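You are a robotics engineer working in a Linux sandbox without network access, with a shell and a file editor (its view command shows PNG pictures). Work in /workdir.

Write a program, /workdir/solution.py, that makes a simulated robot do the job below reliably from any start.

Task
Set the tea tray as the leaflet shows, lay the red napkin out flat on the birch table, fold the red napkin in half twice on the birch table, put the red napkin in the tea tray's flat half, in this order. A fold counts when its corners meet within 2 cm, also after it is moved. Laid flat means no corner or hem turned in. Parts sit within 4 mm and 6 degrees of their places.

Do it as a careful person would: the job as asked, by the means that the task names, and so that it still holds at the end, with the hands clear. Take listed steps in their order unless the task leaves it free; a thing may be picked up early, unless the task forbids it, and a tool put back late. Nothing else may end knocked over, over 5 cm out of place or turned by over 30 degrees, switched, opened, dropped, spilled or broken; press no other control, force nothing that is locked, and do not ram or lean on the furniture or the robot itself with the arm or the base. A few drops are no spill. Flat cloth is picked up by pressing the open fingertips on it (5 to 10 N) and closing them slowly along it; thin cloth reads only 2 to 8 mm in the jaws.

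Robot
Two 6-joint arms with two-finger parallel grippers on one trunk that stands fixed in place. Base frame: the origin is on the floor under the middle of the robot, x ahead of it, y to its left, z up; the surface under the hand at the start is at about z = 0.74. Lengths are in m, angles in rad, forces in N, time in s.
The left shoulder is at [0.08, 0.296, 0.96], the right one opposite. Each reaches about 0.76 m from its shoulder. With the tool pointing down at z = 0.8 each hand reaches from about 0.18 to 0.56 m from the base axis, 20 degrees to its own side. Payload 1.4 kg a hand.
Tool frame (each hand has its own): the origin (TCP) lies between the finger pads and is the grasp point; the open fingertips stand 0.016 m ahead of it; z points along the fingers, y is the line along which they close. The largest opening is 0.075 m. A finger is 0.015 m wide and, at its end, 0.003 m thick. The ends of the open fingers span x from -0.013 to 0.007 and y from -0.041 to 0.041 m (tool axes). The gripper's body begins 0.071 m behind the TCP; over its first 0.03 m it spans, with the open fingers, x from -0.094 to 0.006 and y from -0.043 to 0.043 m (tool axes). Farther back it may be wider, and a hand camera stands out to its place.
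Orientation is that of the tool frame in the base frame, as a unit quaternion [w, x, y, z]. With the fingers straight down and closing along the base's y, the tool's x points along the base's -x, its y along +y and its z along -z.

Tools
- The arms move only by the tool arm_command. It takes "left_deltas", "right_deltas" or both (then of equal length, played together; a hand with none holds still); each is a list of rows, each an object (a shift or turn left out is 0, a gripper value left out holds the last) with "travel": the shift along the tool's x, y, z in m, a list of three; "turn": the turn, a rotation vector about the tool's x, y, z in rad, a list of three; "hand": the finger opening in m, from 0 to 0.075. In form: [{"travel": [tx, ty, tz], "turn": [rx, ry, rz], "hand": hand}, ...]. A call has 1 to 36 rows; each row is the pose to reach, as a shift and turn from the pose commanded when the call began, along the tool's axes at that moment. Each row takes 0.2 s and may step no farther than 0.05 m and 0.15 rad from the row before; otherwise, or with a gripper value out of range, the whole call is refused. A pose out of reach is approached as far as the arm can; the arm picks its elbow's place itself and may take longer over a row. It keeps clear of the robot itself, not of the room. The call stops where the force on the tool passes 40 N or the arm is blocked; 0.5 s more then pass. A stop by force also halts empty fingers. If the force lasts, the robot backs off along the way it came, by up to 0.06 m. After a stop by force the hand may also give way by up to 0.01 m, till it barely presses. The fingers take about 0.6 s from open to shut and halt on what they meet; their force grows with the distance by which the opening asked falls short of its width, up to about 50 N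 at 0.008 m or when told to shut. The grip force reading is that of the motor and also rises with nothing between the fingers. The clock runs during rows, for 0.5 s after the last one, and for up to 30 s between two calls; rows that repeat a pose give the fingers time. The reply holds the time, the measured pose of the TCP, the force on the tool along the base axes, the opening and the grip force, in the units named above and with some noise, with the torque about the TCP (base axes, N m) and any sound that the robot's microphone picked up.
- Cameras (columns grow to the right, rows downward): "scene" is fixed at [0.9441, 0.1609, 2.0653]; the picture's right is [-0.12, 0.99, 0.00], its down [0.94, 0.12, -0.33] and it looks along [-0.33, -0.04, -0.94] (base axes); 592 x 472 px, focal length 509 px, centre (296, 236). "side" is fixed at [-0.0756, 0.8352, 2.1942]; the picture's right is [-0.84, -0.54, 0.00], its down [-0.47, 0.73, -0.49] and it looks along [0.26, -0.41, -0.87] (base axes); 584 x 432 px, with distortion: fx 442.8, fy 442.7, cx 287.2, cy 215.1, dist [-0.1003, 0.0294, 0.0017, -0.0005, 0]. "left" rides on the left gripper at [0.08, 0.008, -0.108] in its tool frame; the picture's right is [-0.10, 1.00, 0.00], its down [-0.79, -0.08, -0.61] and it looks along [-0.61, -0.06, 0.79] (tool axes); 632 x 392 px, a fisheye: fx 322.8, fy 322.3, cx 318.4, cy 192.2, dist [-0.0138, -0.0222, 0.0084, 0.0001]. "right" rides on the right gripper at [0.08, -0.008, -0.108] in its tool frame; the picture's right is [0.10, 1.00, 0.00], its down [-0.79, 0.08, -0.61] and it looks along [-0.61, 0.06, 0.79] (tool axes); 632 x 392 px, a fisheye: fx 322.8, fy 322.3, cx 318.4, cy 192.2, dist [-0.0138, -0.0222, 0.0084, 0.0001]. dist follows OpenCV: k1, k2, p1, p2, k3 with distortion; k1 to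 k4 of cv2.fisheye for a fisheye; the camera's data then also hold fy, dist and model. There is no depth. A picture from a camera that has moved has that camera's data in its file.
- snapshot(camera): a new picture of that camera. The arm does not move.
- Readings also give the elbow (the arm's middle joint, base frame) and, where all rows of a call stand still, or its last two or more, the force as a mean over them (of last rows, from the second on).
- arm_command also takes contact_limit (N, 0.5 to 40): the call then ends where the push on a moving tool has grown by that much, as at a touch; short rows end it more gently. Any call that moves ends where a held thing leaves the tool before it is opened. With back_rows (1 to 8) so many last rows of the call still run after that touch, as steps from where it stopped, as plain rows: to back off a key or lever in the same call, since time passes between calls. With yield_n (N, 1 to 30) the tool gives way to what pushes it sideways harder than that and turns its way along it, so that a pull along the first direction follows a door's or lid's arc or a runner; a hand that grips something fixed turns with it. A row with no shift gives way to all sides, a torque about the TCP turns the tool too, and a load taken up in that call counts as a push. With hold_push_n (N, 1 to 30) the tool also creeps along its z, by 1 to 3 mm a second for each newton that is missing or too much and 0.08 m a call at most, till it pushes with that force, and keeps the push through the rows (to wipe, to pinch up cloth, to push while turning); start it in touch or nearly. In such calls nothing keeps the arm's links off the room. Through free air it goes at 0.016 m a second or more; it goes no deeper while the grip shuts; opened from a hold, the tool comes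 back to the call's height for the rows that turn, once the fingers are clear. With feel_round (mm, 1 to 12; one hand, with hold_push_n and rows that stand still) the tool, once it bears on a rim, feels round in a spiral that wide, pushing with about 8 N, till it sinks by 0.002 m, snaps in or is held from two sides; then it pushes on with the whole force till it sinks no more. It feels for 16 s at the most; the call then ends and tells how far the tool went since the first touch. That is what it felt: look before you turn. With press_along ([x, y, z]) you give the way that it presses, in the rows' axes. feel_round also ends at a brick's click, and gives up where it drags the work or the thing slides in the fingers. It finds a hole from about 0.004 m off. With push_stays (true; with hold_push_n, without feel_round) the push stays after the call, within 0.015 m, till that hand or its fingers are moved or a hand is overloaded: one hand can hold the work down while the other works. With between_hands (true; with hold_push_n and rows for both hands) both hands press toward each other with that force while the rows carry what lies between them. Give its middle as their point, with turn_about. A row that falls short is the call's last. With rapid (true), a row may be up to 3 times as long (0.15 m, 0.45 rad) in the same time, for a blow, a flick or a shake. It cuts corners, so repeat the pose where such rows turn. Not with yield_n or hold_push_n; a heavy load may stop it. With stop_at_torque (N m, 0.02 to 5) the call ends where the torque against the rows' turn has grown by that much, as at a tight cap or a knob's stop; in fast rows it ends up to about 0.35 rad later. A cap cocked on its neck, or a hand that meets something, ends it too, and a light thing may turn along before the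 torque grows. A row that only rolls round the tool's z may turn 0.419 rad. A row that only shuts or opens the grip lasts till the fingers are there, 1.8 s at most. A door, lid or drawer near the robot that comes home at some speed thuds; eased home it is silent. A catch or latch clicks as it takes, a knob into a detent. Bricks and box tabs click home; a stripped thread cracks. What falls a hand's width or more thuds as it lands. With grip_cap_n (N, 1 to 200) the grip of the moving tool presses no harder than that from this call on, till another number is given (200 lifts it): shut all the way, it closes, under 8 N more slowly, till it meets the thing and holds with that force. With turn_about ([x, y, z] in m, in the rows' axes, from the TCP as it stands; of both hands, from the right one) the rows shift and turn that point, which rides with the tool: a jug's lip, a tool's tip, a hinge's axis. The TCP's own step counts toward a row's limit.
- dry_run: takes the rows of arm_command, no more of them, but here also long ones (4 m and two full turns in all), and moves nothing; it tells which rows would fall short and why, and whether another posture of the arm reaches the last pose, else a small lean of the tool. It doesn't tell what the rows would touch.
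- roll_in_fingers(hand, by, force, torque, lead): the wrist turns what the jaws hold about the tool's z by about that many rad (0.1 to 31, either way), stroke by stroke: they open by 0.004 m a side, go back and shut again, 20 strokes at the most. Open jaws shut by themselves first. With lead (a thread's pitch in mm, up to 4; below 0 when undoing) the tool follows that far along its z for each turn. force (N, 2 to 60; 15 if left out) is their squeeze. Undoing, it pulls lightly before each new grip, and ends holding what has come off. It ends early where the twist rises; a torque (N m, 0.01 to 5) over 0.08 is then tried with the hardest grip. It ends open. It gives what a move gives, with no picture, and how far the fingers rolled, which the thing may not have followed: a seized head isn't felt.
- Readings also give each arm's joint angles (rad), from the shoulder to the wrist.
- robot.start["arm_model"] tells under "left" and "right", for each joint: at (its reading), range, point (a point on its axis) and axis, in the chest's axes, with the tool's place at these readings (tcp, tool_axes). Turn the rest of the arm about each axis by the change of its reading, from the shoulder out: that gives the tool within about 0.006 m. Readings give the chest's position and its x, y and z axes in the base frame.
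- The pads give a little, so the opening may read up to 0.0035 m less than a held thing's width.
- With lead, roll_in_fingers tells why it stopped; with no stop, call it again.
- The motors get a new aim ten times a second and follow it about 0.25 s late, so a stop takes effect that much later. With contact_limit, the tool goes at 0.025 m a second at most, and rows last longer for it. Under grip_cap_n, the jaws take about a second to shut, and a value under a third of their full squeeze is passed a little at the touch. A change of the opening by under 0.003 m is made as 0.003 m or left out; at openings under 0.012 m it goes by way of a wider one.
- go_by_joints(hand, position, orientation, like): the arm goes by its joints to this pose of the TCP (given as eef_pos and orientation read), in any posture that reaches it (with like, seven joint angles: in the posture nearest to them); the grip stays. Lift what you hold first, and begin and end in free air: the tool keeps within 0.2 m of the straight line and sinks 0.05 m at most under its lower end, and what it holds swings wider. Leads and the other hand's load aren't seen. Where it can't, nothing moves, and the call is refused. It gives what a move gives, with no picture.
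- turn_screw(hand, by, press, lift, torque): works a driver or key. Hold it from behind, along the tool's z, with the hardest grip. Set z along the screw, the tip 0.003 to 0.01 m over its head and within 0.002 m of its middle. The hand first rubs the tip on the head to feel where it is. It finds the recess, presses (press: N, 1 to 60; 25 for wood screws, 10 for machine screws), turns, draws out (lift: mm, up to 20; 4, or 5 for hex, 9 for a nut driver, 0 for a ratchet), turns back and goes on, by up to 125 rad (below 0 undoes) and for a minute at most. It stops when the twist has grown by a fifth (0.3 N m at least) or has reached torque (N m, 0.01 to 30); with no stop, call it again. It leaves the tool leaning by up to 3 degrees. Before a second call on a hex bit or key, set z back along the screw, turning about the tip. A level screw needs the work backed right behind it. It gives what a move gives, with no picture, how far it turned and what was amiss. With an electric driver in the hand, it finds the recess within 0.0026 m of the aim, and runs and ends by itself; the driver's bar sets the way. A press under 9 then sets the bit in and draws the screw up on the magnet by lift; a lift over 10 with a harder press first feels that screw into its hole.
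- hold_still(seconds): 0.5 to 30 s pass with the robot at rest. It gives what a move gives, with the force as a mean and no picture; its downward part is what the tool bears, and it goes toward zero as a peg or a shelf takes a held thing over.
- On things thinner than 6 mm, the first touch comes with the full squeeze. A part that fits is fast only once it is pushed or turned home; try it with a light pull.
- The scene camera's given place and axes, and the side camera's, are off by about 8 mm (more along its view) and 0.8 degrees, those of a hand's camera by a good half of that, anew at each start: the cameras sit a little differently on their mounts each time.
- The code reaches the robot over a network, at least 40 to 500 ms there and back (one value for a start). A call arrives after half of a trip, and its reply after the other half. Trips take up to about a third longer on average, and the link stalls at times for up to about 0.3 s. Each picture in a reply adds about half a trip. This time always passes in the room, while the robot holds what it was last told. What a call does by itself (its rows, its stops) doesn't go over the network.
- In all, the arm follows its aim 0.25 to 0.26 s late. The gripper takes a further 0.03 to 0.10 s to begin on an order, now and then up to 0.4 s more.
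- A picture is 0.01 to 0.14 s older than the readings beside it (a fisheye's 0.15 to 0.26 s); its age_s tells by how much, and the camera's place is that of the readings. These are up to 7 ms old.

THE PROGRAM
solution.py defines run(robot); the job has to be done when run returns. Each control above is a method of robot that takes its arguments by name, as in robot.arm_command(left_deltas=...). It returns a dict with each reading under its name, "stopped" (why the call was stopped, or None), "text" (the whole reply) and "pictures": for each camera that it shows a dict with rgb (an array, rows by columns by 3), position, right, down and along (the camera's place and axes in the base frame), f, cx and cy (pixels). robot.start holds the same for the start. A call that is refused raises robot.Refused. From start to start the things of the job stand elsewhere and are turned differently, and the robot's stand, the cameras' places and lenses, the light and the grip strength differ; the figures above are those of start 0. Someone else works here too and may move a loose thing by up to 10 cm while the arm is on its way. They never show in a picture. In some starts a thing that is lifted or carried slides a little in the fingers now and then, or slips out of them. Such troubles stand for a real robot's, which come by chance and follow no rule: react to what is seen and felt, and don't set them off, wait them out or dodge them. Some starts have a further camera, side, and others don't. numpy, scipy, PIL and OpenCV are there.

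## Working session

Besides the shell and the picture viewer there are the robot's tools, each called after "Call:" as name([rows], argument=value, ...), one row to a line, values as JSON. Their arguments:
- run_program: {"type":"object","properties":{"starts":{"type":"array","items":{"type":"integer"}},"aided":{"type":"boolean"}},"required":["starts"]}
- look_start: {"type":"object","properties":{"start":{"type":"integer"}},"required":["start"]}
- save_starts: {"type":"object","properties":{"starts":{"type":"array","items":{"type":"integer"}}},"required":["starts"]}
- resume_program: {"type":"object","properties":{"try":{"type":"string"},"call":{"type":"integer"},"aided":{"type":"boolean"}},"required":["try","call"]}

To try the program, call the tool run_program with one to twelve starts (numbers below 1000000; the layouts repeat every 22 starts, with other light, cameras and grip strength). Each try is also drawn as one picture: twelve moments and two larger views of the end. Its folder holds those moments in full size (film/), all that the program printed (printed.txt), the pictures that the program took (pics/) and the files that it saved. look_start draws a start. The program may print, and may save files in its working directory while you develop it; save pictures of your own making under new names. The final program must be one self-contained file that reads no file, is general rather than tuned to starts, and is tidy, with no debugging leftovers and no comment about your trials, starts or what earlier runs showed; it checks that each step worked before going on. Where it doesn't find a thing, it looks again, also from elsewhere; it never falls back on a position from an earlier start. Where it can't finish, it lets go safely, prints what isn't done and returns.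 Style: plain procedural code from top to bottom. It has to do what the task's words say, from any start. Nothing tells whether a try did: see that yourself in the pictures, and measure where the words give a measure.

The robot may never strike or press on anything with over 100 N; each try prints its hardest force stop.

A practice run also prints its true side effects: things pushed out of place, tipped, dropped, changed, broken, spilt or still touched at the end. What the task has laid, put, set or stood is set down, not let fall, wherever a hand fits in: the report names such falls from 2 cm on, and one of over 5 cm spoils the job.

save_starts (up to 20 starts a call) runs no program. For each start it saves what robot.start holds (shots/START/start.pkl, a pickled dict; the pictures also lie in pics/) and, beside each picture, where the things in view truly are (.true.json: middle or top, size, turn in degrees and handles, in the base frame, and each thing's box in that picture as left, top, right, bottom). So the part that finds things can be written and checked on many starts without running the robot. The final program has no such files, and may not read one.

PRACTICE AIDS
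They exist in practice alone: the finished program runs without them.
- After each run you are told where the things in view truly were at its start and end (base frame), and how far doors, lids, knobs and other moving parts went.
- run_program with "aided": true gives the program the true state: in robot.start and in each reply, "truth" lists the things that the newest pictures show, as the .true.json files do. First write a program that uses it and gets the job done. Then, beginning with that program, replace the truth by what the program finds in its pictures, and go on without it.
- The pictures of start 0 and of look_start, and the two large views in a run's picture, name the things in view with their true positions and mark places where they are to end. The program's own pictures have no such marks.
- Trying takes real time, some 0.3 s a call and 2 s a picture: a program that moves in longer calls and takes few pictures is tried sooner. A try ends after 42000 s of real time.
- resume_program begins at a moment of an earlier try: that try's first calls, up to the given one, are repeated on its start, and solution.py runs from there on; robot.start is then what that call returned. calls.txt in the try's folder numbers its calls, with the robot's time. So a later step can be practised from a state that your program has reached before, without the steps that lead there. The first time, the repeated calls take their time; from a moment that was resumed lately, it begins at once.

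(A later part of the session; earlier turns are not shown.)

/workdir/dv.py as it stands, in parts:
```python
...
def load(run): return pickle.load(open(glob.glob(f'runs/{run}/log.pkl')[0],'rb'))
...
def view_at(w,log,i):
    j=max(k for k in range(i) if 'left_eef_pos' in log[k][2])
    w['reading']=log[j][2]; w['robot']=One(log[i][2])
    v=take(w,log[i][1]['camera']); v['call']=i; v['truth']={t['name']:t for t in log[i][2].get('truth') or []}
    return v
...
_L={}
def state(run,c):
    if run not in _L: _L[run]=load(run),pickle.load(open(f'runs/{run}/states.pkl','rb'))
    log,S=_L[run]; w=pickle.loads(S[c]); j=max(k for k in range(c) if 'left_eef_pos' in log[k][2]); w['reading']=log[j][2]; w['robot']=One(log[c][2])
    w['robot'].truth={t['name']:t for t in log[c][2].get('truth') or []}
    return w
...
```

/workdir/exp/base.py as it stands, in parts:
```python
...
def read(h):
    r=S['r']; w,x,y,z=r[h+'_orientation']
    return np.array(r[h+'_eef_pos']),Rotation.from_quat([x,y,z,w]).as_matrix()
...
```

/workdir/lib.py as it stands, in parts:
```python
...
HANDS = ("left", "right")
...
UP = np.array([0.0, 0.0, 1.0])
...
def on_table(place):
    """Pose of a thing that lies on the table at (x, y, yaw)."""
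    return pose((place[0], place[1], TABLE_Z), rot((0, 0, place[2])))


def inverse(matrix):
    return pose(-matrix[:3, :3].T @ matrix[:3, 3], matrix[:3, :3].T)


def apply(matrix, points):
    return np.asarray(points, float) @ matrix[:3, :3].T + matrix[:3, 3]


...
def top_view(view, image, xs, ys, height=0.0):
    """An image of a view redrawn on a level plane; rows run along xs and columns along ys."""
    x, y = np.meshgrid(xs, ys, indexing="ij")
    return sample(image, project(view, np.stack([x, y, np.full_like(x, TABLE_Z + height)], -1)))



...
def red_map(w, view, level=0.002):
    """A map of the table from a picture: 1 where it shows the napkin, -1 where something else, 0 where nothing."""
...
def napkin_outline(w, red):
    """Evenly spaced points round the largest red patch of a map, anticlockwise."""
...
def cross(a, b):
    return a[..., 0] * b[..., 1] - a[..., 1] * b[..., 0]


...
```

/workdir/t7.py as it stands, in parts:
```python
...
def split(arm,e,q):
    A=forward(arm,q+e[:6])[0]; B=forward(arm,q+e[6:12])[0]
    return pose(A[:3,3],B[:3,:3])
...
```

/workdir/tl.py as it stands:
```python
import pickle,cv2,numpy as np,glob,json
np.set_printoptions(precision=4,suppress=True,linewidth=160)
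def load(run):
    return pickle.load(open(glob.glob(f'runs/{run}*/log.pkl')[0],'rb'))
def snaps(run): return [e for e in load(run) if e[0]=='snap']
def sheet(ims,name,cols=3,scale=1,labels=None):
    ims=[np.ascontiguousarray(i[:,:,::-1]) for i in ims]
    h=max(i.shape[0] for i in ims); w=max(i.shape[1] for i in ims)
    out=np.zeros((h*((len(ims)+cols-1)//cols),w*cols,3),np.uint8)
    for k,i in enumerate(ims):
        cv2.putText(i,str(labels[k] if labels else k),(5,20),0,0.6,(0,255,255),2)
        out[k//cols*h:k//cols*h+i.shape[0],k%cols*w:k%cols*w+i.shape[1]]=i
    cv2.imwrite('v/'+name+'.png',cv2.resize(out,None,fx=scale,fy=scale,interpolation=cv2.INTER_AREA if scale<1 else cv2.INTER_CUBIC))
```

View /workdir/v/a.png

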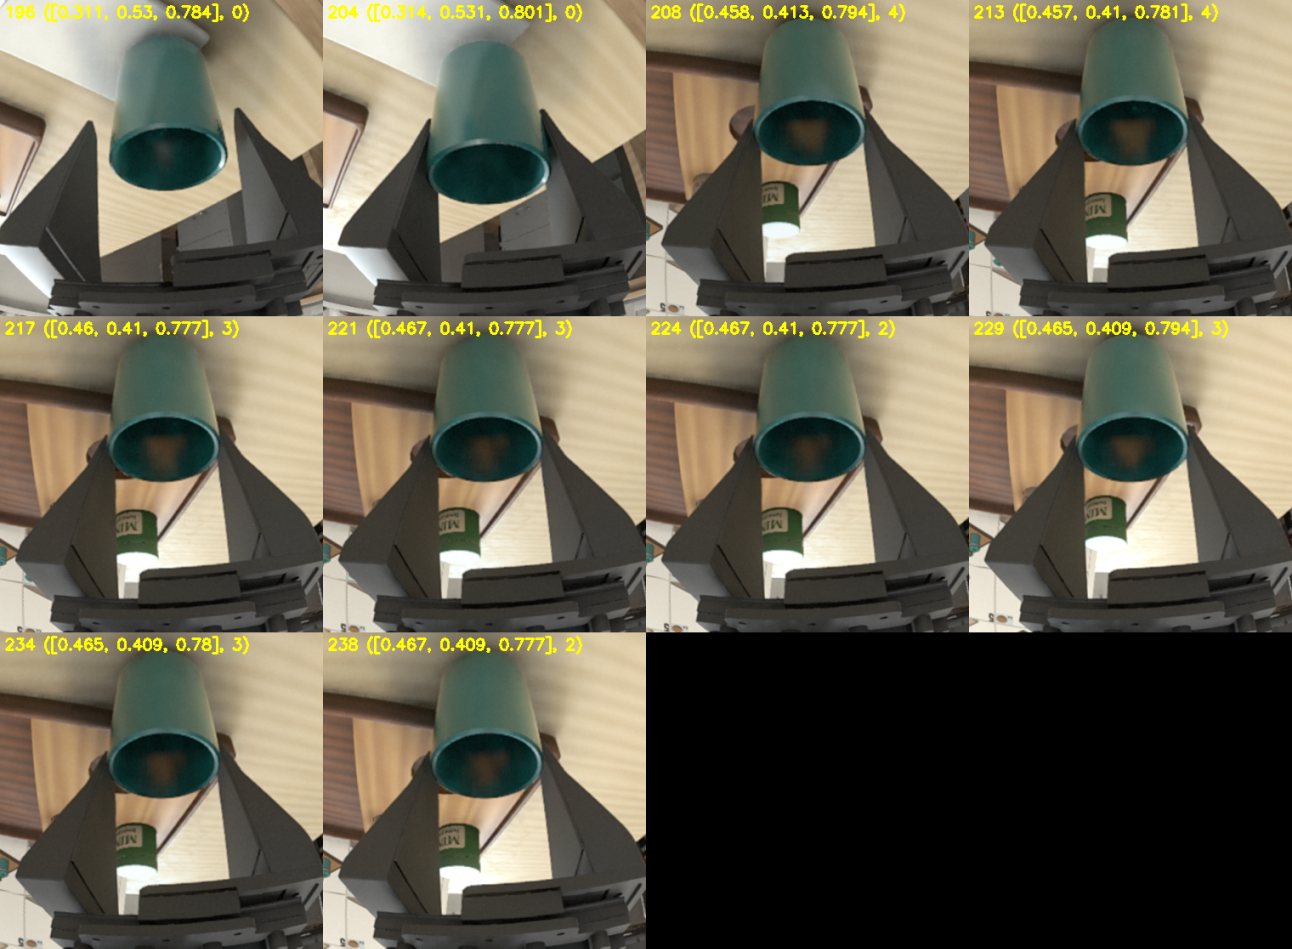

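```bash
cd /workdir && cat dv.py | head -60; grep -n "== tea infuser" -A45 runs/116_start341/dbg.txt | grep -v "sunk" | cut -c1-170 | head -70
```

```text
import pickle,cv2,numpy as np,glob,json
from lib import *
from tl import sheet
np.set_printoptions(precision=4,suppress=True,linewidth=170)
def load(run): return pickle.load(open(glob.glob(f'runs/{run}/log.pkl')[0],'rb'))
def world(run,tag):
    return pickle.load(open(f'runs/{run}/w_{tag}.pkl','rb'))
class One:
    def __init__(s,r): s.r=r; s.log=[]
    def snapshot(s,camera): return s.r
def view_at(w,log,i):
    j=max(k for k in range(i) if 'left_eef_pos' in log[k][2])
    w['reading']=log[j][2]; w['robot']=One(log[i][2])
    v=take(w,log[i][1]['camera']); v['call']=i; v['truth']={t['name']:t for t in log[i][2].get('truth') or []}
    return v
def views(w,log,names=None):
    return [view_at(w,log,i) for i,e in enumerate(log) if e[0]=='snapshot' and (names is None or e[1]['camera'] in names)]
def draw(view,outline,good=None,scale=2,camera=None,im=None,color=None):
    if im is None: im=cv2.resize(np.clip(view['rgb'],0,255).astype(np.uint8),None,fx=scale,fy=scale,interpolation=cv2.INTER_CUBIC)
    px=project(view,outline[:,:3],camera)
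    for k,p in enumerate(px):
        if abs(p).max()<3000:
            c=color or ((0,255,0) if good is None or good[k] else (255,0,255))
            cv2.circle(im,tuple(np.round(((p+.5)*scale-.5)*16).astype(int)),16,c,-1,cv2.LINE_AA,4)
    return im
def alltruth(log):
    T={}
    for e in log:
        for t in e[2].get('truth') or []: T.setdefault(t['name'],t)
    return T
import io,contextlib
def quiet(f,*a,**k):
    o=io.StringIO()
    with contextlib.redirect_stdout(o): r=f(*a,**k)
    return r,o.getvalue()
_L={}
def state(run,c):
    if run not in _L: _L[run]=load(run),pickle.load(open(f'runs/{run}/states.pkl','rb'))
    log,S=_L[run]; w=pickle.loads(S[c]); j=max(k for k in range(c) if 'left_eef_pos' in log[k][2]); w['reading']=log[j][2]; w['robot']=One(log[c][2])
    w['robot'].truth={t['name']:t for t in log[c][2].get('truth') or []}
    return w
def calls(run):
    if run not in _L: _L[run]=load(run),pickle.load(open(f'runs/{run}/states.pkl','rb'))
    return sorted(_L[run][1])
def overlay(w,v,name,frame=None,size=200,scale=2):
    f=w['parts'][name] if frame is None else frame
    o=part_outline(name,f,v['pose'][:3,3]); o=o[~hidden(o[:,:3],v['pose'][:3,3],drums_of({name:f}))]
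    vv=dict(v,rgb=255*(v['rgb']/255)**.7); im=draw(vv,o,scale=scale,color=(255,0,255))
    c=project(v,apply(f,UP*height(name)/2))
    return cv2.getRectSubPix(im,(int(size*scale),int(size*scale)),tuple(float(a) for a in c*scale))
234:== tea infuser 539.3
235-  plan tea infuser [1. 1.] [25. 19.]
236-  look 363 [  0.71 182.     0.69  65.  ] [ 1.5  1.3  2.9  6.1 -4.1 -1.8  1.1 -0.1 -6.5  0.2 -0.6]
237-    loose [0.3969 0.4137 0.7752] 0.3 0.72 ([0.385, 0.414, 0.775], 0)
238-  plan tea infuser [1. 1.] [25. 19.]
240-  look 368 [  0.71 175.     0.6   59.  ] [ 2.5  1.5  3.6  5.8 -0.8 -3.7  0.6 -0.4 -2.5  0.  -0.3]
241-    loose [0.3971 0.4133 0.7753] 0.4 0.65 ([0.385, 0.414, 0.775], 0)
243-  look 372 [  0.61 133.     0.56  45.  ] [ 1.5  1.2  4.5  3.8 -1.4 -3.   0.3 -0.2  1.1  0.  -0.2]
244-    loose [0.3971 0.4129 0.7752] 0.3 0.67 ([0.385, 0.414, 0.775], 0)
246-  gripped 0.0569 ([0.386, 0.414, 0.775], 0)
247-  !! 377 566.0 ['stopped in row 3 (left hand): the held thing left the tool; the commanded pose is now the measured one']
248:== tea infuser 573.9
249-  look 389 [  0.83 144.     0.59  78.  ] [ 2.8 -1.2 -2.7 -1.1 -3.6 -5.4  0.9 -0.3 -0.6 -0.  -0. ]
250-  look 393 [  0.8  150.     0.72 112.  ] [ 0.4  0.5 -0.5  0.  -3.3 -1.7  0.6  0.4 -1.4 -0.1  0.3]
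251-  look 397 [  0.76 356.     0.74  89.  ] [-0.5  0.  -1.2  0.4 -2.4  0.9  0.1  0.5  2.1 -0.2  0.2]
252-  look 401 [  0.73 269.     0.7   32.  ] [-5.   2.3  2.6  4.  -8.7  4.6 -0.6  0.4  0.9 -0.2 -0.1]
253-  look 405 [  0.78 298.     0.53  26.  ] [-0.4 -0.   1.9  3.4 -3.5  1.6 -0.1 -0.4  0.6 -0.7  0.2]
254-  plan tea infuser [1. 1.] [25. 19.]
255-  look 409 [  0.77 183.     0.66  63.  ] [ 1.3  1.6  2.5  6.7 -2.1  0.   0.6 -0.3 -0.6 -0.1 -0.2]
256-    loose [0.3973 0.4188 0.7756] 0.1 0.67 ([0.385, 0.42, 0.775], 0)
257-  plan tea infuser [1. 1.] [25. 19.]
259-  look 414 [  0.76 174.     0.56  49.  ] [ 2.   1.3  3.1  4.9  0.8 -2.   0.4 -0.4  0.4 -0.1 -0.1]
260-    loose [0.3974 0.4183 0.7754] 0.2 0.65 ([0.385, 0.42, 0.775], 0)
262-  look 418 [  0.8  162.     0.53  41.  ] [ 1.2  1.1  4.3  3.8  1.4 -1.9  0.5 -0.3  1.5 -0.  -0. ]
263-    loose [0.3978 0.418  0.7752] 0.3 0.66 ([0.385, 0.42, 0.775], 0)
265-  gripped 0.0569 ([0.385, 0.42, 0.775], 0)
266-  look 426 [  0.8  148.     0.51  46.  ] [ 0.9  0.8  4.   5.8  0.2 -1.7  0.3 -0.2 -0.  -0.  -0. ]
267-    held [21.2  0.4 54.9] [-24.2   0. ] [0.6  0.6  0.66]
268-  !! 427 639.3 ['stopped in row 4 (left hand): the held thing left the tool; the commanded pose is now the measured one']
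269:== tea infuser 646.0
270-  look 438 [  0.86 146.     0.57  76.  ] [ 2.3 -1.9 -3.1 -2.1 -2.6 -4.2 -0.2  0.  -1.   0.  -0. ]
271-  look 442 [  0.83 150.     0.71 110.  ] [ 0.1  0.1 -0.6 -1.3 -2.2 -2.2 -0.1  0.6  0.  -0.1  0.2]
272-  look 446 [  0.8  375.     0.72  85.  ] [-0.1  0.2 -1.4 -0.1 -2.9  0.8 -0.5  0.7  0.5 -0.   0.1]
273-  look 450 [  0.71 264.     0.56  25.  ] [-6.2  1.8  3.3  5.  -8.3  5.4 -0.8  0.5  0.2 -0.  -0.1]
274-  look 454 [  0.74 275.     0.56  27.  ] [-0.9 -0.2  1.7  1.8 -3.5  1.  -0.1 -0.4 -0.3 -0.3  0.2]
275:== tea infuser 674.3
276-  look 460 [  0.81 135.     0.56  74.  ] [ 3.7 -1.3 -2.5 -0.6 -5.3 -4.4  0.6 -0.6 -0.2  0.1 -0.2]
277-  look 464 [  0.81 152.     0.72 113.  ] [ 0.5  0.6 -1.   0.1 -3.8 -2.4  0.3  0.3 -1.9 -0.   0.1]
278-  look 468 [  0.8  376.     0.74  89.  ] [-0.1  0.1 -1.5 -0.5 -2.4 -0.1 -0.1  0.4  0.8 -0.1  0.1]
279-  look 472 [  0.71 267.     0.58  26.  ] [-5.7  1.9  2.9  3.6 -9.8  5.  -0.7  0.5  0.8  0.2 -0.2]
280-  look 476 [  0.77 292.     0.55  27.  ] [-0.7  0.2  1.6  1.6 -4.4  1.1 -0.1 -0.5  0.2 -0.1  0.2]
281:== tea infuser 708.4
282-  look 482 [  0.84 140.     0.57  75.  ] [ 3.5 -1.2 -2.6 -0.7 -4.  -4.4  0.6 -0.6 -0.8  0.  -0.1]
283-  look 486 [  0.78 137.     0.72 111.  ] [ 0.8  0.7 -0.8  0.4 -3.  -2.5  0.3  0.2 -1.  -0.   0.1]
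284-  look 489 [  0.76 358.     0.72  85.  ] [ 0.1  0.  -1.5 -0.6 -2.1 -0.2  0.   0.3  1.3  0.   0. ]
285-  look 493 [  0.74 274.     0.56  25.  ] [ -6.6   1.9   2.1   2.9 -11.1   6.6  -0.7   0.5   0.3   0.1  -0.1]
286-  look 497 [  0.77 284.     0.55  27.  ] [-0.2 -0.   1.6  1.3 -3.7  0.1 -0.2 -0.4  0.7 -0.1  0.1]
287:== tea infuser 741.5
288-  look 503 [  0.8  134.     0.58  77.  ] [ 3.9 -1.2 -3.  -0.  -3.8 -5.8  0.5 -0.7 -1.2  0.  -0.1]
289-  look 507 [  0.79 128.     0.71 110.  ] [ 0.9  0.7 -1.   0.4 -3.9 -2.5  0.4  0.3 -0.9 -0.   0.1]
290-  look 511 [  0.79 373.     0.73  88.  ] [ 0.2  0.2 -1.3 -0.3 -2.3 -0.6 -0.   0.4  0.9  0.1 -0. ]
291-  look 515 [  0.73 267.     0.62  29.  ] [-5.1  2.1  2.5  3.3 -8.5  4.4 -0.7  0.4  0.4  0.1 -0.1]
292-  look 519 [  0.78 297.     0.6   30.  ] [ 0.3 -0.3  1.9  2.8 -3.1 -0.1 -0.1 -0.4  1.1 -0.2  0.1]
293-Traceback (most recent call last):
294-  File "solution.py", line 2602, in run
295-    set_tray(w, calibrate(w))
296-    ~~~~~~~~^^^^^^^^^^^^^^^^^
297-  File "solution.py", line 1410, in set_tray
298-    raise RuntimeError("the " + name + " could not be set in its place")
299-RuntimeError: the tea infuser could not be set in its place
300-Stopped: the tea infuser could not be set in its place. Not done: set the tea tray, lay the napkin flat, fold it in half, fold it in half again, put it in the tray.
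```

```bash
cd /workdir && ls runs | awk -F_ '{print $1}' | uniq -c | tr '\n' ' '; df -h /workdir | tail -1; grep -l "gripped" runs/*/dbg.txt | awk -F/ '{print $2}' | awk -F_ '{print $1}' | uniq -c | tr '\n' ' '
```

```text
      1 003       3 004       2 005       1 006       3 007       4 008       2 009       8 010       4 011       4 012       3 013       5 014       2 015       4 016       6 017       1 018       1 019       1 020       1 021       1 022       1 023       1 024       1 025       1 026       1 027       1 028       1 029       1 030       1 031       1 032       1 033       1 034       1 035       1 036       1 037       1 038       1 039      11 040      10 041       1 042       1 043       1 044       1 045       1 046       8 047      10 048      12 049       2 050       1 051       1 052       1 053      12 054       1 055       1 056       1 057       1 058       1 059       1 060       1 061       1 062       1 063       1 064       1 065       1 066       1 067       1 068       1 069       1 070       1 071       1 072       1 073       1 074       1 075       1 076       1 077       1 078       1 079       1 080       1 081       1 082       1 083       1 084       1 085       1 086       1 087       1 088       1 089       1 090       1 091       1 092       1 093       1 094       1 095       1 096       1 097       1 098       1 099       1 100       1 101       1 102       1 103       1 104       1 105       1 106       1 107       1 108       1 109       1 110      12 111      12 112      12 113      12 114      12 115      12 116 /dev/vda        252G   24G   58G  29% /
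      4 011       4 012       5 014      11 040      12 049      12 113      12 116 # notes
```

```bash
cd /workdir && cat > t105.py <<'EOF'
# slides/slips of held parts in aided logs
import pickle,glob,sys,numpy as np
from scipy.spatial.transform import Rotation as R
names=["mint tea tin","sugar pot","sugar pot lid","tea cup","tea infuser","cup lid"]
for d in sorted(sum([glob.glob(f'runs/{r}_*') for r in sys.argv[1:]],[])):
    try: log=pickle.load(open(d+'/log.pkl','rb'))
    except Exception as e: continue
    last=None; rd=None; ev=[]; T={}
    for i,(m,kw,r) in enumerate(log):
        if 'left_eef_pos' in r: rd=r
        tr={t['name']:t for t in r.get('truth') or []}
        if 'left the tool' in (r.get('text') or '') and last:
            nxt=next((t for e in log[i+1:] if e[0]=='snapshot' for t in e[2].get('truth') or [] if t['name']==last[0]),None)
            ev.append(f"{i} OUT {last[0]} z{rd['left_eef_pos'][2]:.3f} -> {nxt and (nxt['centre'],nxt['tilt'])}")
        if rd and rd['left_grip_force']>15 and rd['left_width']>.01 and tr:
            p=np.array(rd['left_eef_pos']); q=rd['left_orientation']; M=R.from_quat([*q[1:],q[0]]).as_matrix()
            c=[(np.linalg.norm(np.array(tr[n]['centre'])-p),n) for n in names if n in tr]
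            if not c: continue
            n=last[0] if last and last[0] in tr else min(c)[1]; loc=M.T@(np.array(tr[n]['centre'])-p)
            if last and last[0]==n and np.linalg.norm(loc-last[1])>.007: ev.append(f"{i} {n} tool{np.round((loc-last[1])*1000).astype(int).tolist()} dz{(M@(loc-last[1]))[2]*1000:.0f} tilt{tr[n]['tilt']}")
            last=(n,loc)
        elif rd and rd['left_grip_force']<15 and 'left the tool' not in (r.get('text') or ''): last=None
        if 'left the tool' in (r.get('text') or '') and not last and rd['left_width']>.01: ev.append(f"{i} out? z{rd['left_eef_pos'][2]:.3f}")
    print(d[5:],' | '.join(ev))
EOF
python3 t105.py 011 012 014 040 049 113 116 | awk 'NF>1' | cut -c1-420
```

```text
011_start1 61 mint tea tin tool[12, -7, 0] dz-6 tilt7 | 169 mint tea tin tool[11, -2, 0] dz-6 tilt7
011_start12 55 mint tea tin tool[3, -7, 2] dz-4 tilt2 | 61 mint tea tin tool[11, 4, -1] dz-4 tilt4
011_start7 64 mint tea tin tool[14, 11, -1] dz-10 tilt2 | 72 mint tea tin tool[-11, -8, 4] dz5 tilt3 | 101 mint tea tin tool[-7, -8, -1] dz6 tilt2 | 138 mint tea tin tool[13, 1, -8] dz-6 tilt13 | 158 mint tea tin tool[-12, -1, 14] dz8 tilt10 | 180 mint tea tin tool[6, -1, -8] dz-1 tilt3 | 195 mint tea tin tool[-7, 10, 1] dz7 tilt4 | 201 mint tea tin tool[-7, 5, -4] dz7 tilt7 | 205 mint tea tin tool[7, -6, 5] dz-8 til
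012_start12 54 mint tea tin tool[4, -7, 3] dz-4 tilt2
012_start6 198 sugar pot tool[4, -4, 5] dz-6 tilt1
012_start7 55 mint tea tin tool[3, -6, 3] dz-4 tilt2 | 87 mint tea tin tool[-6, -9, 3] dz3 tilt3 | 187 sugar pot tool[0, -10, 2] dz-1 tilt7 | 235 sugar pot lid tool[0, -4, 6] dz-3 tilt1
014_start10 85 mint tea tin tool[-3, 6, 2] dz-0 tilt0 | 169 sugar pot lid tool[1, 9, 0] dz-0 tilt2 | 192 sugar pot lid tool[-9, -4, 8] dz-6 tilt7 | 202 sugar pot lid tool[9, 7, -3] dz4 tilt16 | 305 tea cup tool[0, 19, -18] dz14 tilt1 | 357 tea infuser tool[3, -1, -7] dz6 tilt2 | 411 cup lid tool[-7, -13, -11] dz6 tilt3
014_start12 53 mint tea tin tool[7, -8, 1] dz-4 tilt1 | 121 sugar pot tool[-8, -2, 1] dz3 tilt2 | 173 sugar pot lid tool[3, -3, -7] dz7 tilt4 | 207 sugar pot lid tool[-3, -12, 1] dz1 tilt2
014_start17 310 tea infuser tool[9, -2, -5] dz3 tilt26
014_start6 98 sugar pot tool[2, -7, 0] dz-1 tilt1 | 312 tea infuser tool[6, -2, -4] dz2 tilt15
040_start133 459 tea cup tool[-46, 3, -165] dz65 tilt0 | 462 tea cup tool[1, -7, 1] dz6 tilt0 | 467 tea cup tool[-221, -225, 195] dz-183 tilt0
040_start135 153 sugar pot lid tool[4, 8, -1] dz-0 tilt3
040_start139 53 mint tea tin tool[12, -7, -2] dz-9 tilt3 | 105 sugar pot tool[0, -9, 1] dz-0 tilt1
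040_start140 223 tea cup tool[1, -8, -3] dz3 tilt1
040_start144 53 mint tea tin tool[5, -7, 2] dz-4 tilt1 | 153 sugar pot lid tool[1, -4, -6] dz7 tilt5 | 185 sugar pot lid tool[-4, -14, 1] dz1 tilt3
049_start177 141 sugar pot lid tool[0, -8, 0] dz0 tilt3
049_start179 156 sugar pot lid tool[1, 10, 2] dz-3 tilt2 | 251 tea cup tool[1, -7, 0] dz-0 tilt4
049_start184 183 tea cup tool[1, -8, -3] dz3 tilt1
049_start185 188 tea cup tool[7, 1, 16] dz-17 tilt1 | 219 tea cup tool[9, -1, -9] dz4 tilt21 | 250 tea cup tool[0, 0, -10] dz6 tilt18
049_start186 89 mint tea tin tool[5, 6, -2] dz0 tilt2 | 143 sugar pot tool[-9, 0, 2] dz-1 tilt0 | 147 sugar pot tool[7, 5, -3] dz2 tilt2 | 201 sugar pot lid tool[1, 9, 0] dz-0 tilt2 | 249 tea cup tool[3, 19, -16] dz12 tilt1 | 293 tea infuser tool[4, -1, -7] dz6 tilt1 | 339 cup lid tool[-9, -7, -6] dz-1 tilt3
049_start188 53 mint tea tin tool[3, -6, 2] dz-3 tilt2 | 154 sugar pot lid tool[-8, 8, 3] dz1 tilt3
049_start190 53 mint tea tin tool[9, -8, 0] dz-6 tilt2 | 159 sugar pot tool[11, -2, 1] dz-6 tilt1 | 215 sugar pot lid tool[9, -9, -1] dz-4 tilt1 | 319 tea cup tool[-7, 7, -1] dz3 tilt0
049_start195 130 sugar pot tool[4, -7, 0] dz-2 tilt1
113_start251 513 out? z0.759 | 733 out? z0.758 | 736 out? z0.758
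113_start253 101 sugar pot tool[8, -2, 3] dz-7 tilt2 | 134 sugar pot tool[-3, 3, 6] dz-3 tilt2 | 188 sugar pot lid tool[3, 6, 9] dz-9 tilt2 | 233 tea cup tool[-3, -11, 3] dz-3 tilt1 | 251 tea cup tool[3, 3, -7] dz6 tilt3 | 313 tea infuser tool[-4, -5, 4] dz-2 tilt2 | 497 out? z0.756
113_start259 643 out? z0.759
113_start261 98 sugar pot tool[8, -6, 1] dz-5 tilt0 | 698 out? z0.760
113_start262 53 mint tea tin tool[11, -8, -1] dz-5 tilt2 | 102 sugar pot tool[8, -7, 0] dz-4 tilt1 | 155 sugar pot lid tool[2, -14, 1] dz-2 tilt1 | 204 tea cup tool[-4, 9, 0] dz2 tilt1 | 580 out? z0.762
113_start277 370 out? z0.759 | 590 out? z0.760
116_start330 96 sugar pot tool[10, 0, 13] dz-15 tilt2 | 632 out? z0.758
116_start331 256 sugar pot lid tool[0, -8, 1] dz-1 tilt2 | 770 out? z0.762
116_start333 146 sugar pot lid tool[1, 9, 3] dz-3 tilt2 | 485 out? z0.756 | 488 out? z0.756
116_start334 196 sugar pot tool[2, 2, 7] dz-7 tilt1 | 252 sugar pot lid tool[-8, 5, -2] dz7 tilt3
116_start335 524 out? z0.755 | 527 out? z0.755
116_start336 373 out? z0.757 | 672 out? z0.759 | 674 out? z0.759
116_start337 53 mint tea tin tool[5, -5, 3] dz-6 tilt0 | 105 sugar pot tool[0, -9, 2] dz-1 tilt3 | 160 sugar pot tool[1, -7, 1] dz-1 tilt2
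116_start339 304 OUT cup lid z0.799 -> ([0.267, 0.381, 0.761], 21)
116_start340 53 mint tea tin tool[-7, 2, -1] dz-4 tilt6 | 86 mint tea tin tool[-3, 6, 2] dz-0 tilt1 | 134 sugar pot tool[-7, 1, 0] dz2 tilt1 | 185 sugar pot lid tool[1, 8, 1] dz-2 tilt2 | 227 tea cup tool[0, 15, -15] dz12 tilt1 | 349 cup lid tool[-8, -4, 0] dz-4 tilt3 | 657 out? z0.755
116_start341 53 mint tea tin tool[3, 2, 13] dz-11 tilt2 | 143 sugar pot tool[6, 0, 5] dz-6 tilt2 | 177 sugar pot tool[-1, 4, 7] dz-5 tilt1 | 191 sugar pot tool[4, 0, 6] dz-7 tilt1 | 240 sugar pot lid tool[-16, -1, 7] dz-10 tilt5 | 273 sugar pot lid tool[-4, 2, 9] dz-5 tilt1 | 327 tea cup tool[-3, -14, 3] dz-2 tilt1 | 377 OUT tea infuser z0.819 -> ([0.385, 0.42, 0.775], 0) | 427 OUT tea infuser z0.851 -> ([0.473, 0.37
116_start345 53 mint tea tin tool[2, 3, 7] dz-8 tilt2 | 205 tea cup tool[9, -1, 20] dz-21 tilt4 | 256 tea cup tool[-5, -3, 5] dz-4 tilt1 | 260 tea cup tool[-1, 4, -7] dz8 tilt5 | 278 tea cup tool[6, 0, -4] dz2 tilt16
```

```bash
cd /workdir; cat t94.py; grep -h "^FOLD1\|^  fold\|taut\|^FOLD2\|^TRAY\|^BAD" runs/116_start{330,333,334,336,337,339}/dbg.txt | cut -c1-150; python3 t94.py 116 6 0.9 fold1
```

```text
# t94.py RUN,.. cols scale tags: close top views at every shot of a tag (fold2: only when quartered)
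from dv import *
import sys,dv
ims=[];L=[]
for d in sum([sorted(glob.glob(f'runs/{r}*')) for r in sys.argv[1].split(',')],[]):
    run=d[5:]; log=load(run); S=[(int(l.split()[1]),l.split()[2],float(l.split()[6])) for l in open(d+'/dbg.txt') if l.startswith('SHOT') and 'sides' in l]
    for c,tag,op in S:
        if tag not in sys.argv[4].split(',') or (tag=='fold2' and op>.42): continue
        w=state(run,c); v=view_at(w,log,c); T=v['truth']; tb=w['places']['table']
        if v['name'] in HANDS: continue
        p=apply(on_table(tb)@inverse(on_table(np.r_[T['birch table']['top'][:2],0])),T['red napkin']['own_corners'])
        m=napkin_outline(w,red_map(w,v)).mean(0); res=.001; xs=m[0]+np.arange(.125,-.125,-res); ys=m[1]+np.arange(.125,-.125,-res)
        im=np.clip(top_view(v,v['rgb'],xs,ys,.004),0,255); im=np.uint8(255*(im/255)**.8).copy()
        for i,q in enumerate(p): cv2.circle(im,(int((ys[0]-q[1])/res),int((xs[0]-q[0])/res)),2,[(0,0,255),(255,255,0),(0,255,255),(0,255,0)][i],-1)
        ims.append(im); L.append(f'{run[9:]} {tag} {cdist(p,p).max()*1000:.0f}')
    dv._L.clear()
sheet(ims,'a',int(sys.argv[2]),float(sys.argv[3]),L)
  fold 2.29 {'l': [(-93, 10), (-150, 40)], 'r': [(87, 10), (48, 34)]}
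  taut 2 [309. 286. 268.]
FOLD1 10:302 20:315 21:16 30:8 31:300 32:313 [154. 312. 153. 313.] 3 0.5
  fold 0.38 {'l': [(-60, 40), (-90, 41)], 'r': [(-240, 40), (90, 24)]}
FOLD2 10:12 20:12 21:12 30:11 31:13 32:1 [155. 151. 151. 155.] 4 0.242
TRAY 10:13 20:7 21:13 30:5 31:14 32:2 [169. 167. 158. 161.] 3 0.278
  fold 2.07 {'l': [(-90, 10), (-150, 40)], 'r': [(90, 10), (48, 34)]}
  taut 1 [295. 275. 269.]
FOLD1 10:304 20:320 21:17 30:9 31:297 32:313 [155. 317. 152. 312.] 5 0.502
  fold 0.38 {'l': [(-61, 40), (-90, 41)], 'r': [(-241, 40), (90, 24)]}
FOLD2 10:8 20:10 21:10 30:5 31:8 32:4 [158. 144. 150. 153.] 3 0.237
TRAY 10:12 20:3 21:12 30:1 31:12 32:1 [166. 168. 148. 144.] 5 0.252
  taut 4 [298. 282. 233.]
  fold 2.52 {'l': [(-269, 20), (30, 36)], 'r': [(-269, 0), (30, 35)]}
  taut 1 [299. 280. 270.]
FOLD1 10:307 20:318 21:14 30:5 31:304 32:315 [155. 316. 155. 317.] 3 0.51
  fold 0.16 {'l': [(-59, 40), (-90, 41)], 'r': [(-239, 40), (90, 24)]}
FOLD2 10:12 20:7 21:14 30:5 31:14 32:4 [160. 162. 151. 162.] 3 0.263
TRAY 10:10 20:4 21:12 30:5 31:13 32:1 [165. 158. 162. 162.] 4 0.273
  taut 5 [323. 301. 240.]
  fold 2.96 {'l': [(-82, 20), (-132, 39)], 'r': [(-262, 0), (30, 35)]}
  taut 1 [294. 281. 269.]
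FOLD1 10:309 20:318 21:11 30:26 31:290 32:299 [154. 315. 152. 315.] 3 0.5
  fold 0.38 {'l': [(-57, 40), (-90, 41)], 'r': [(-237, 40), (90, 24)]}
FOLD2 10:33 20:21 21:32 30:13 31:34 32:23 [158. 147. 160. 174.] 9 0.261
TRAY 10:20 20:12 21:20 30:22 31:22 32:22 [172. 158. 163. 167.] 8 0.28
  taut 6 [324. 303. 234.]
  fold 0 None
  fold 0 None
  fold 1.48 {'l': [(-75, 30), (-150, 35)], 'r': [(-255, 10), (30, 36)]}
  taut 1 [305. 287. 281.]
FOLD1 10:305 20:311 21:7 30:25 31:309 32:316 [158. 312. 146. 310.] 12 0.485
  fold -1.31 {'l': [(-56, 48), (-90, 49)], 'r': [(-236, 30), (90, 16)]}
FOLD2 10:10 20:11 21:7 30:11 31:6 32:3 [161. 154. 150. 159.] 4 0.252
TRAY 10:10 20:11 21:7 30:11 31:6 32:3 [160. 154. 150. 159.] 4 0.252
TRAY 10:10 20:11 21:7 30:11 31:6 32:3 [161. 154. 150. 159.] 4 0.252
TRAY 10:10 20:11 21:7 30:11 31:6 32:3 [160. 154. 150. 159.] 4 0.252
TRAY 10:10 20:11 21:7 30:11 31:6 32:3 [161. 154. 150. 159.] 4 0.253
  taut 6 [339. 315. 240.]
  fold 2.35 {'l': [(-83, 10), (-150, 36)], 'r': [(-263, 0), (30, 35)]}
  taut 3 [327. 305. 275.]
FOLD1 10:305 20:336 21:46 30:25 31:279 32:311 [161. 335. 150. 316.] 24 0.515
BAD first fold
  taut 2 [274. 253. 240.]
  fold 2.33 {'l': [(-86, 10), (-150, 40)], 'r': [(-266, 10), (48, 34)]}
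  taut 2 [310. 290. 271.]
FOLD1 10:10 20:320 21:312 30:308 31:299 32:21 [153. 315. 152. 314.] 10 0.497
  fold -0.05 {'l': [(-59, 40), (-90, 41)], 'r': [(-239, 35), (90, 20)]}
FOLD2 10:4 20:4 21:2 30:12 31:15 32:16 [158. 157. 151. 158.] 6 0.252
TRAY 10:3 20:3 21:3 30:9 31:12 32:11 [166. 165. 158. 157.] 4 0.271
```

View /workdir/v/a.png

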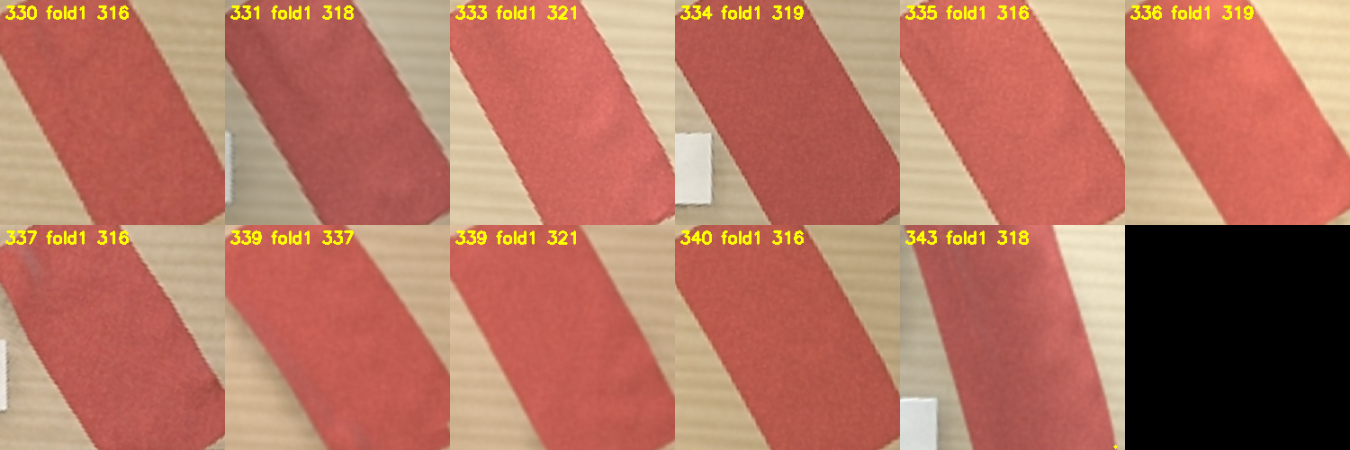

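```bash
cd /workdir && cat > t106.py <<'EOF'
# t106.py RUNS : fold-1 corner offsets (top minus bottom; across>0 = toward crease, along>0 = outward, z) per end, + pictures
from dv import *
import sys,dv
ims=[];L=[]
for d in sum([sorted(glob.glob(f'runs/{r}*')) for r in sys.argv[1].split(',')],[]):
    run=d[5:]; log=load(run); lines=open(d+'/dbg.txt').read().split('\n')
    for k,l in enumerate(lines):
        if not(l.startswith('SHOT') and 'sides' in l and l.split()[2]=='fold1'): continue
        c=int(l.split()[1]); w=state(run,c); v=view_at(w,log,c); T=v['truth']; tb=w['places']['table']
        p=apply(on_table(tb)@inverse(on_table(np.r_[T['birch table']['top'][:2],0])),T['red napkin']['own_corners'])
        ac=np.r_[-w['trail'],0]; al=np.cross(UP,ac); o=np.argsort(-p@al); s=''; g=0
        for pair,sg in ((o[:2],1),(o[2:],-1)):
            a,b=sorted(pair,key=lambda i:p[i,2]); e=p[b]-p[a]; s+=f" {'L' if sg>0 else 'R'}[{e@ac*1000:4.0f}{sg*e@al*1000:4.0f}{e[2]*1000:3.0f} z{(p[a,2]-.74)*1000:2.0f}]"; g=max(g,np.linalg.norm(e))
        taut=[x for x in lines[:k] if x.startswith('  taut')][-1]; pin=[x for x in lines[:k] if x.startswith('  pinch')][-1]
        import re
        print(run[:3],run[9:],f'{g*1000:3.0f}',s,taut[6:],re.findall(r'\((0\.\d+),',pin),re.findall(r'\(-?\d+, -?\d+\)',[x for x in lines[:k] if x.startswith('  fold')][-1]).__str__().replace("'",''))
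        if g>float(sys.argv[2])/1000 and v['name'] not in HANDS:
            m=napkin_outline(w,red_map(w,v)).mean(0); res=.0012; xs=m[0]+np.arange(.19,-.19,-res); ys=m[1]+np.arange(.17,-.17,-res)
            im=np.clip(top_view(v,v['rgb'],xs,ys,.004),0,255); im=np.uint8(255*(im/255)**.8).copy()
            for i,q in enumerate(p): cv2.circle(im,(int((ys[0]-q[1])/res),int((xs[0]-q[0])/res)),2,[(0,0,255),(255,255,0),(0,255,255),(0,255,0)][i],-1)
            ims.append(im); L.append(f'{run[:3]} {run[9:]} {g*1000:.0f}')
    dv._L.clear()
sheet(ims,'a',5,.95,L)
EOF
python3 t106.py 113,114,115,116 18
```

```text
113 247   9  L[   1  -6  6 z 1] R[   6   1  1 z 1]  1 [292. 278. 268.] ['0.0021', '0.0021'] [(-84, 30), (-132, 39), (-264, 0), (30, 35)]
113 251   9  L[  -4  -3  7 z 1] R[   2   0  1 z 1]  2 [311. 293. 272.] ['0.0023', '0.002'] [(-88, 10), (-150, 36), (-268, 20), (-5, 31)]
113 253   9  L[  -2  -6  6 z 1] R[   4   1  0 z 1]  2 [311. 292. 272.] ['0.002', '0.002'] [(-88, 40), (-135, 45), (-268, 20), (27, 38)]
113 257   9  L[  -7  -5  1 z 1] R[   6   2  0 z 1]  1 [301. 282. 273.] ['0.002', '0.002'] [(-85, 10), (-132, 39), (-265, 20), (-5, 31)]
113 259   5  L[  -3  -4  2 z 1] R[  -1  -1  1 z 1]  2 [311. 292. 271.] ['0.0022', '0.0022'] [(-78, 10), (-150, 36), (-258, 20), (12, 35)]
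113 260  15  L[  -4  -8  9 z 1] R[  14   6  2 z 1]  2 [304. 290. 267.] ['0.002', '0.0021'] [(-84, 20), (-158, 54), (-264, 20), (12, 38)]
113 262   5  L[  -2  -5  1 z 1] R[  -1  -3  1 z 1]  2 [311. 294. 274.] ['0.0021', '0.002'] [(-85, 20), (-135, 40), (-265, 20), (27, 38)]
113 263   9  L[  -1  -8  0 z 1] R[   4   3  0 z 1]  1 [295. 279. 270.] ['0.0021', '0.0021'] [(-82, 0), (-132, 34), (-262, 10), (48, 34)]
113 264  10  L[  -0  -7  8 z 1] R[   2  -2  1 z 1]  2 [309. 290. 271.] ['0.002', '0.002'] [(-81, 10), (-150, 36), (-261, 20), (-5, 31)]
113 277  10  L[  -1  -6  8 z 1] R[   2   2  3 z 1]  2 [314. 290. 271.] ['0.0021', '0.0021'] [(-90, 20), (-117, 44), (-270, 20), (27, 38)]
114 287  13  L[   0 -12  6 z 1] R[   7   6  1 z 1]  2 [313. 298. 273.] ['0.002', '0.002'] [(-91, 20), (-132, 39), (89, 10), (30, 36)]
114 288  29  L[   0   1  6 z 1] R[  29   1  0 z 1]  1 [297. 283. 273.] ['0.0017', '0.0017'] [(-88, 20), (-132, 44), (-268, 20), (12, 38)]
114 289  10  L[  -0  -8  6 z 1] R[   6   1  0 z 1]  1 [300. 284. 274.] ['0.002', '0.002'] [(-88, 10), (-148, 42), (-268, 20), (-20, 31)]
114 290   8  L[  -1  -8  2 z 1] R[   0   4  0 z 1]  1 [301. 284. 273.] ['0.0021', '0.0019'] [(86, 20), (30, 36), (86, 10), (48, 39)]
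114 291  11  L[   2 -10  3 z 1] R[   7   3  0 z 1]  1 [294. 280. 269.] ['0.0019', '0.0022'] [(-86, 30), (-132, 39), (-266, 0), (30, 35)]
114 292  10  L[   2  -9  5 z 1] R[   4   6  1 z 1]  1 [302. 284. 278.] ['0.002', '0.002'] [(-81, 10), (-132, 35), (-261, 0), (30, 35)]
114 294  20  L[ -20  -4  3 z 1] R[   8   2  0 z 1]  2 [309. 291. 271.] ['0.002', '0.002'] [(-91, 30), (-117, 44), (89, 20), (27, 38)]
114 295  12  L[   2  -6 10 z 1] R[   4  -1  4 z 1]  2 [306. 290. 269.] ['0.0021', '0.002'] [(-85, 10), (-150, 36), (-265, 20), (-5, 31)]
114 296  25  L[ -18 -18  1 z 1] R[  -1   8  0 z 1]  2 [306. 284. 265.] ['0.0023', '0.002'] [(-79, 0), (-135, 35), (-259, 20), (80, 30)]
114 298   6  L[  -4  -4  3 z 1] R[   1   1  0 z 1]  2 [310. 294. 273.] ['0.0021', '0.0019'] [(-85, 10), (-135, 36), (-265, 20), (45, 40)]
114 300   8  L[  -3  -6  4 z 1] R[   3   3  5 z 1]  2 [312. 293. 275.] ['0.0021', '0.0021'] [(-85, 0), (-132, 35), (-265, 0), (48, 35)]
115 308  11  L[  -3  -6  9 z 1] R[   7   0  2 z 1]  3 [320. 300. 269.] ['0.0023', '0.0019'] [(-87, 10), (-135, 36), (-267, 20), (45, 40)]
115 310  13  L[   2 -10  7 z 1] R[   3  -2  1 z 1]  2 [317. 300. 277.] ['0.002', '0.002'] [(-86, 0), (-150, 35), (-266, 10), (30, 36)]
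115 311  27  L[   8  -8  6 z 1] R[ -12  24  2 z 1]  1 [295. 277. 284.] ['0.0022', '0.0022'] [(-86, 0), (-147, 34), (-266, 10), (-183, 34)]
115 312   9  L[  -2  -8  5 z 1] R[   3   0  2 z 1]  1 [302. 289. 274.] ['0.002', '0.002'] [(-85, 30), (-135, 40), (-265, 20), (27, 38)]
115 312   6  L[  -1  -3  2 z 1] R[   2   5  3 z 1]  2 [315. 293. 277.] ['0.002', '0.002'] [(-88, 30), (-150, 36), (-268, 20), (30, 40)]
115 314   9  L[   1  -8  4 z 1] R[   4   3  1 z 1]  1 [294. 279. 266.] ['0.002', '0.002'] [(-81, 10), (-132, 39), (-261, 0), (30, 35)]
115 314   7  L[  -4  -2  5 z 1] R[  -0  -4  1 z 1]  1 [294. 280. 267.] ['0.0022', '0.002'] [(-82, 10), (-132, 39), (-262, 0), (30, 35)]
115 316   7  L[  -2  -5  5 z 1] R[   4   1  0 z 1]  1 [299. 283. 274.] ['0.0019', '0.0019'] [(-88, 20), (-150, 35), (-268, 0), (30, 35)]
115 318  13  L[  -1  -9  1 z 1] R[  12   3  0 z 1]  1 [307. 288. 278.] ['0.0018', '0.0018'] [(-261, 20), (30, 35), (-261, 10), (30, 36)]
115 321  12  L[   1 -11  5 z 5] R[  10   4  1 z 1]  1 [290. 277. 263.] ['0.0019', '0.0019'] [(-93, 10), (-147, 35), (87, 10), (15, 36)]
115 322   9  L[   2  -7  5 z 1] R[   2  -1  1 z 1]  1 [300. 284. 274.] ['0.0021', '0.0021'] [(90, 0), (15, 40), (90, 10), (15, 36)]
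115 323   7  L[  -3  -5  2 z 1] R[   7   2  0 z 1]  2 [309. 291. 271.] ['0.002', '0.002'] [(-80, 10), (-150, 36), (-260, 20), (30, 40)]
115 323   4  L[   1  -4  1 z 1] R[   2   3  0 z 1]  2 [307. 293. 271.] ['0.002', '0.002'] [(-83, 10), (-150, 36), (-263, 20), (30, 40)]
115 329   8  L[   1  -8  1 z 1] R[   5   2  0 z 1]  2 [314. 292. 274.] ['0.002', '0.002'] [(-83, 0), (-132, 35), (-263, 0), (30, 35)]
115 329   4  L[  -0  -4  0 z 1] R[   2   3  0 z 1]  2 [313. 291. 273.] ['0.002', '0.002'] [(-83, 0), (-132, 35), (-263, 0), (30, 35)]
116 330  16  L[   1 -14  9 z 1] R[   8   2  1 z 1]  2 [309. 286. 268.] ['0.002', '0.002'] [(-93, 10), (-150, 40), (87, 10), (48, 34)]
116 331   9  L[   4  -8  3 z 1] R[   7   3  1 z 1]  2 [313. 293. 274.] ['0.0021', '0.0021'] [(-83, 20), (-132, 39), (-263, 10), (30, 36)]
116 333  17  L[  -0 -16  6 z 1] R[   6   7  0 z 1]  1 [295. 275. 269.] ['0.0018', '0.0018'] [(-90, 10), (-150, 40), (90, 10), (48, 34)]
116 334  14  L[   4 -11  8 z 1] R[   4   3  2 z 1]  1 [299. 280. 270.] ['0.0021', '0.0021'] [(-269, 20), (30, 36), (-269, 0), (30, 35)]
116 335   8  L[   0  -6  2 z 1] R[   7   4  0 z 1]  2 [311. 290. 273.] ['0.002', '0.002'] [(-89, 30), (-132, 39), (-269, 10), (30, 36)]
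116 336  26  L[   3  -9  7 z 1] R[ -16  21  1 z 1]  1 [294. 281. 269.] ['0.002', '0.002'] [(-82, 20), (-132, 39), (-262, 0), (30, 35)]
116 337  25  L[   2  -6  3 z 1] R[  25   3  0 z 1]  1 [305. 287. 281.] ['0.0018', '0.0018'] [(-75, 30), (-150, 35), (-255, 10), (30, 36)]
116 339  46  L[ -32 -32  7 z 1] R[   3  26  0 z 1]  3 [327. 305. 275.] ['0.0019', '0.0019'] [(-83, 10), (-150, 36), (-263, 0), (30, 35)]
116 339  21  L[ -18 -12  0 z 1] R[   5   9  0 z 1]  2 [310. 290. 271.] ['0.0019', '0.0022'] [(-86, 10), (-150, 40), (-266, 10), (48, 34)]
116 340   6  L[   1  -6  1 z 1] R[   5   2  0 z 1]  2 [308. 285. 271.] ['0.002', '0.002'] [(-78, 10), (-132, 34), (-258, 10), (48, 34)]
116 343   9  L[   0  -7  1 z 1] R[   8   5  0 z 1]  1 [302. 282. 277.] ['0.002', '0.002'] [(83, 10), (15, 36), (-269, 0), (15, 35)]
```

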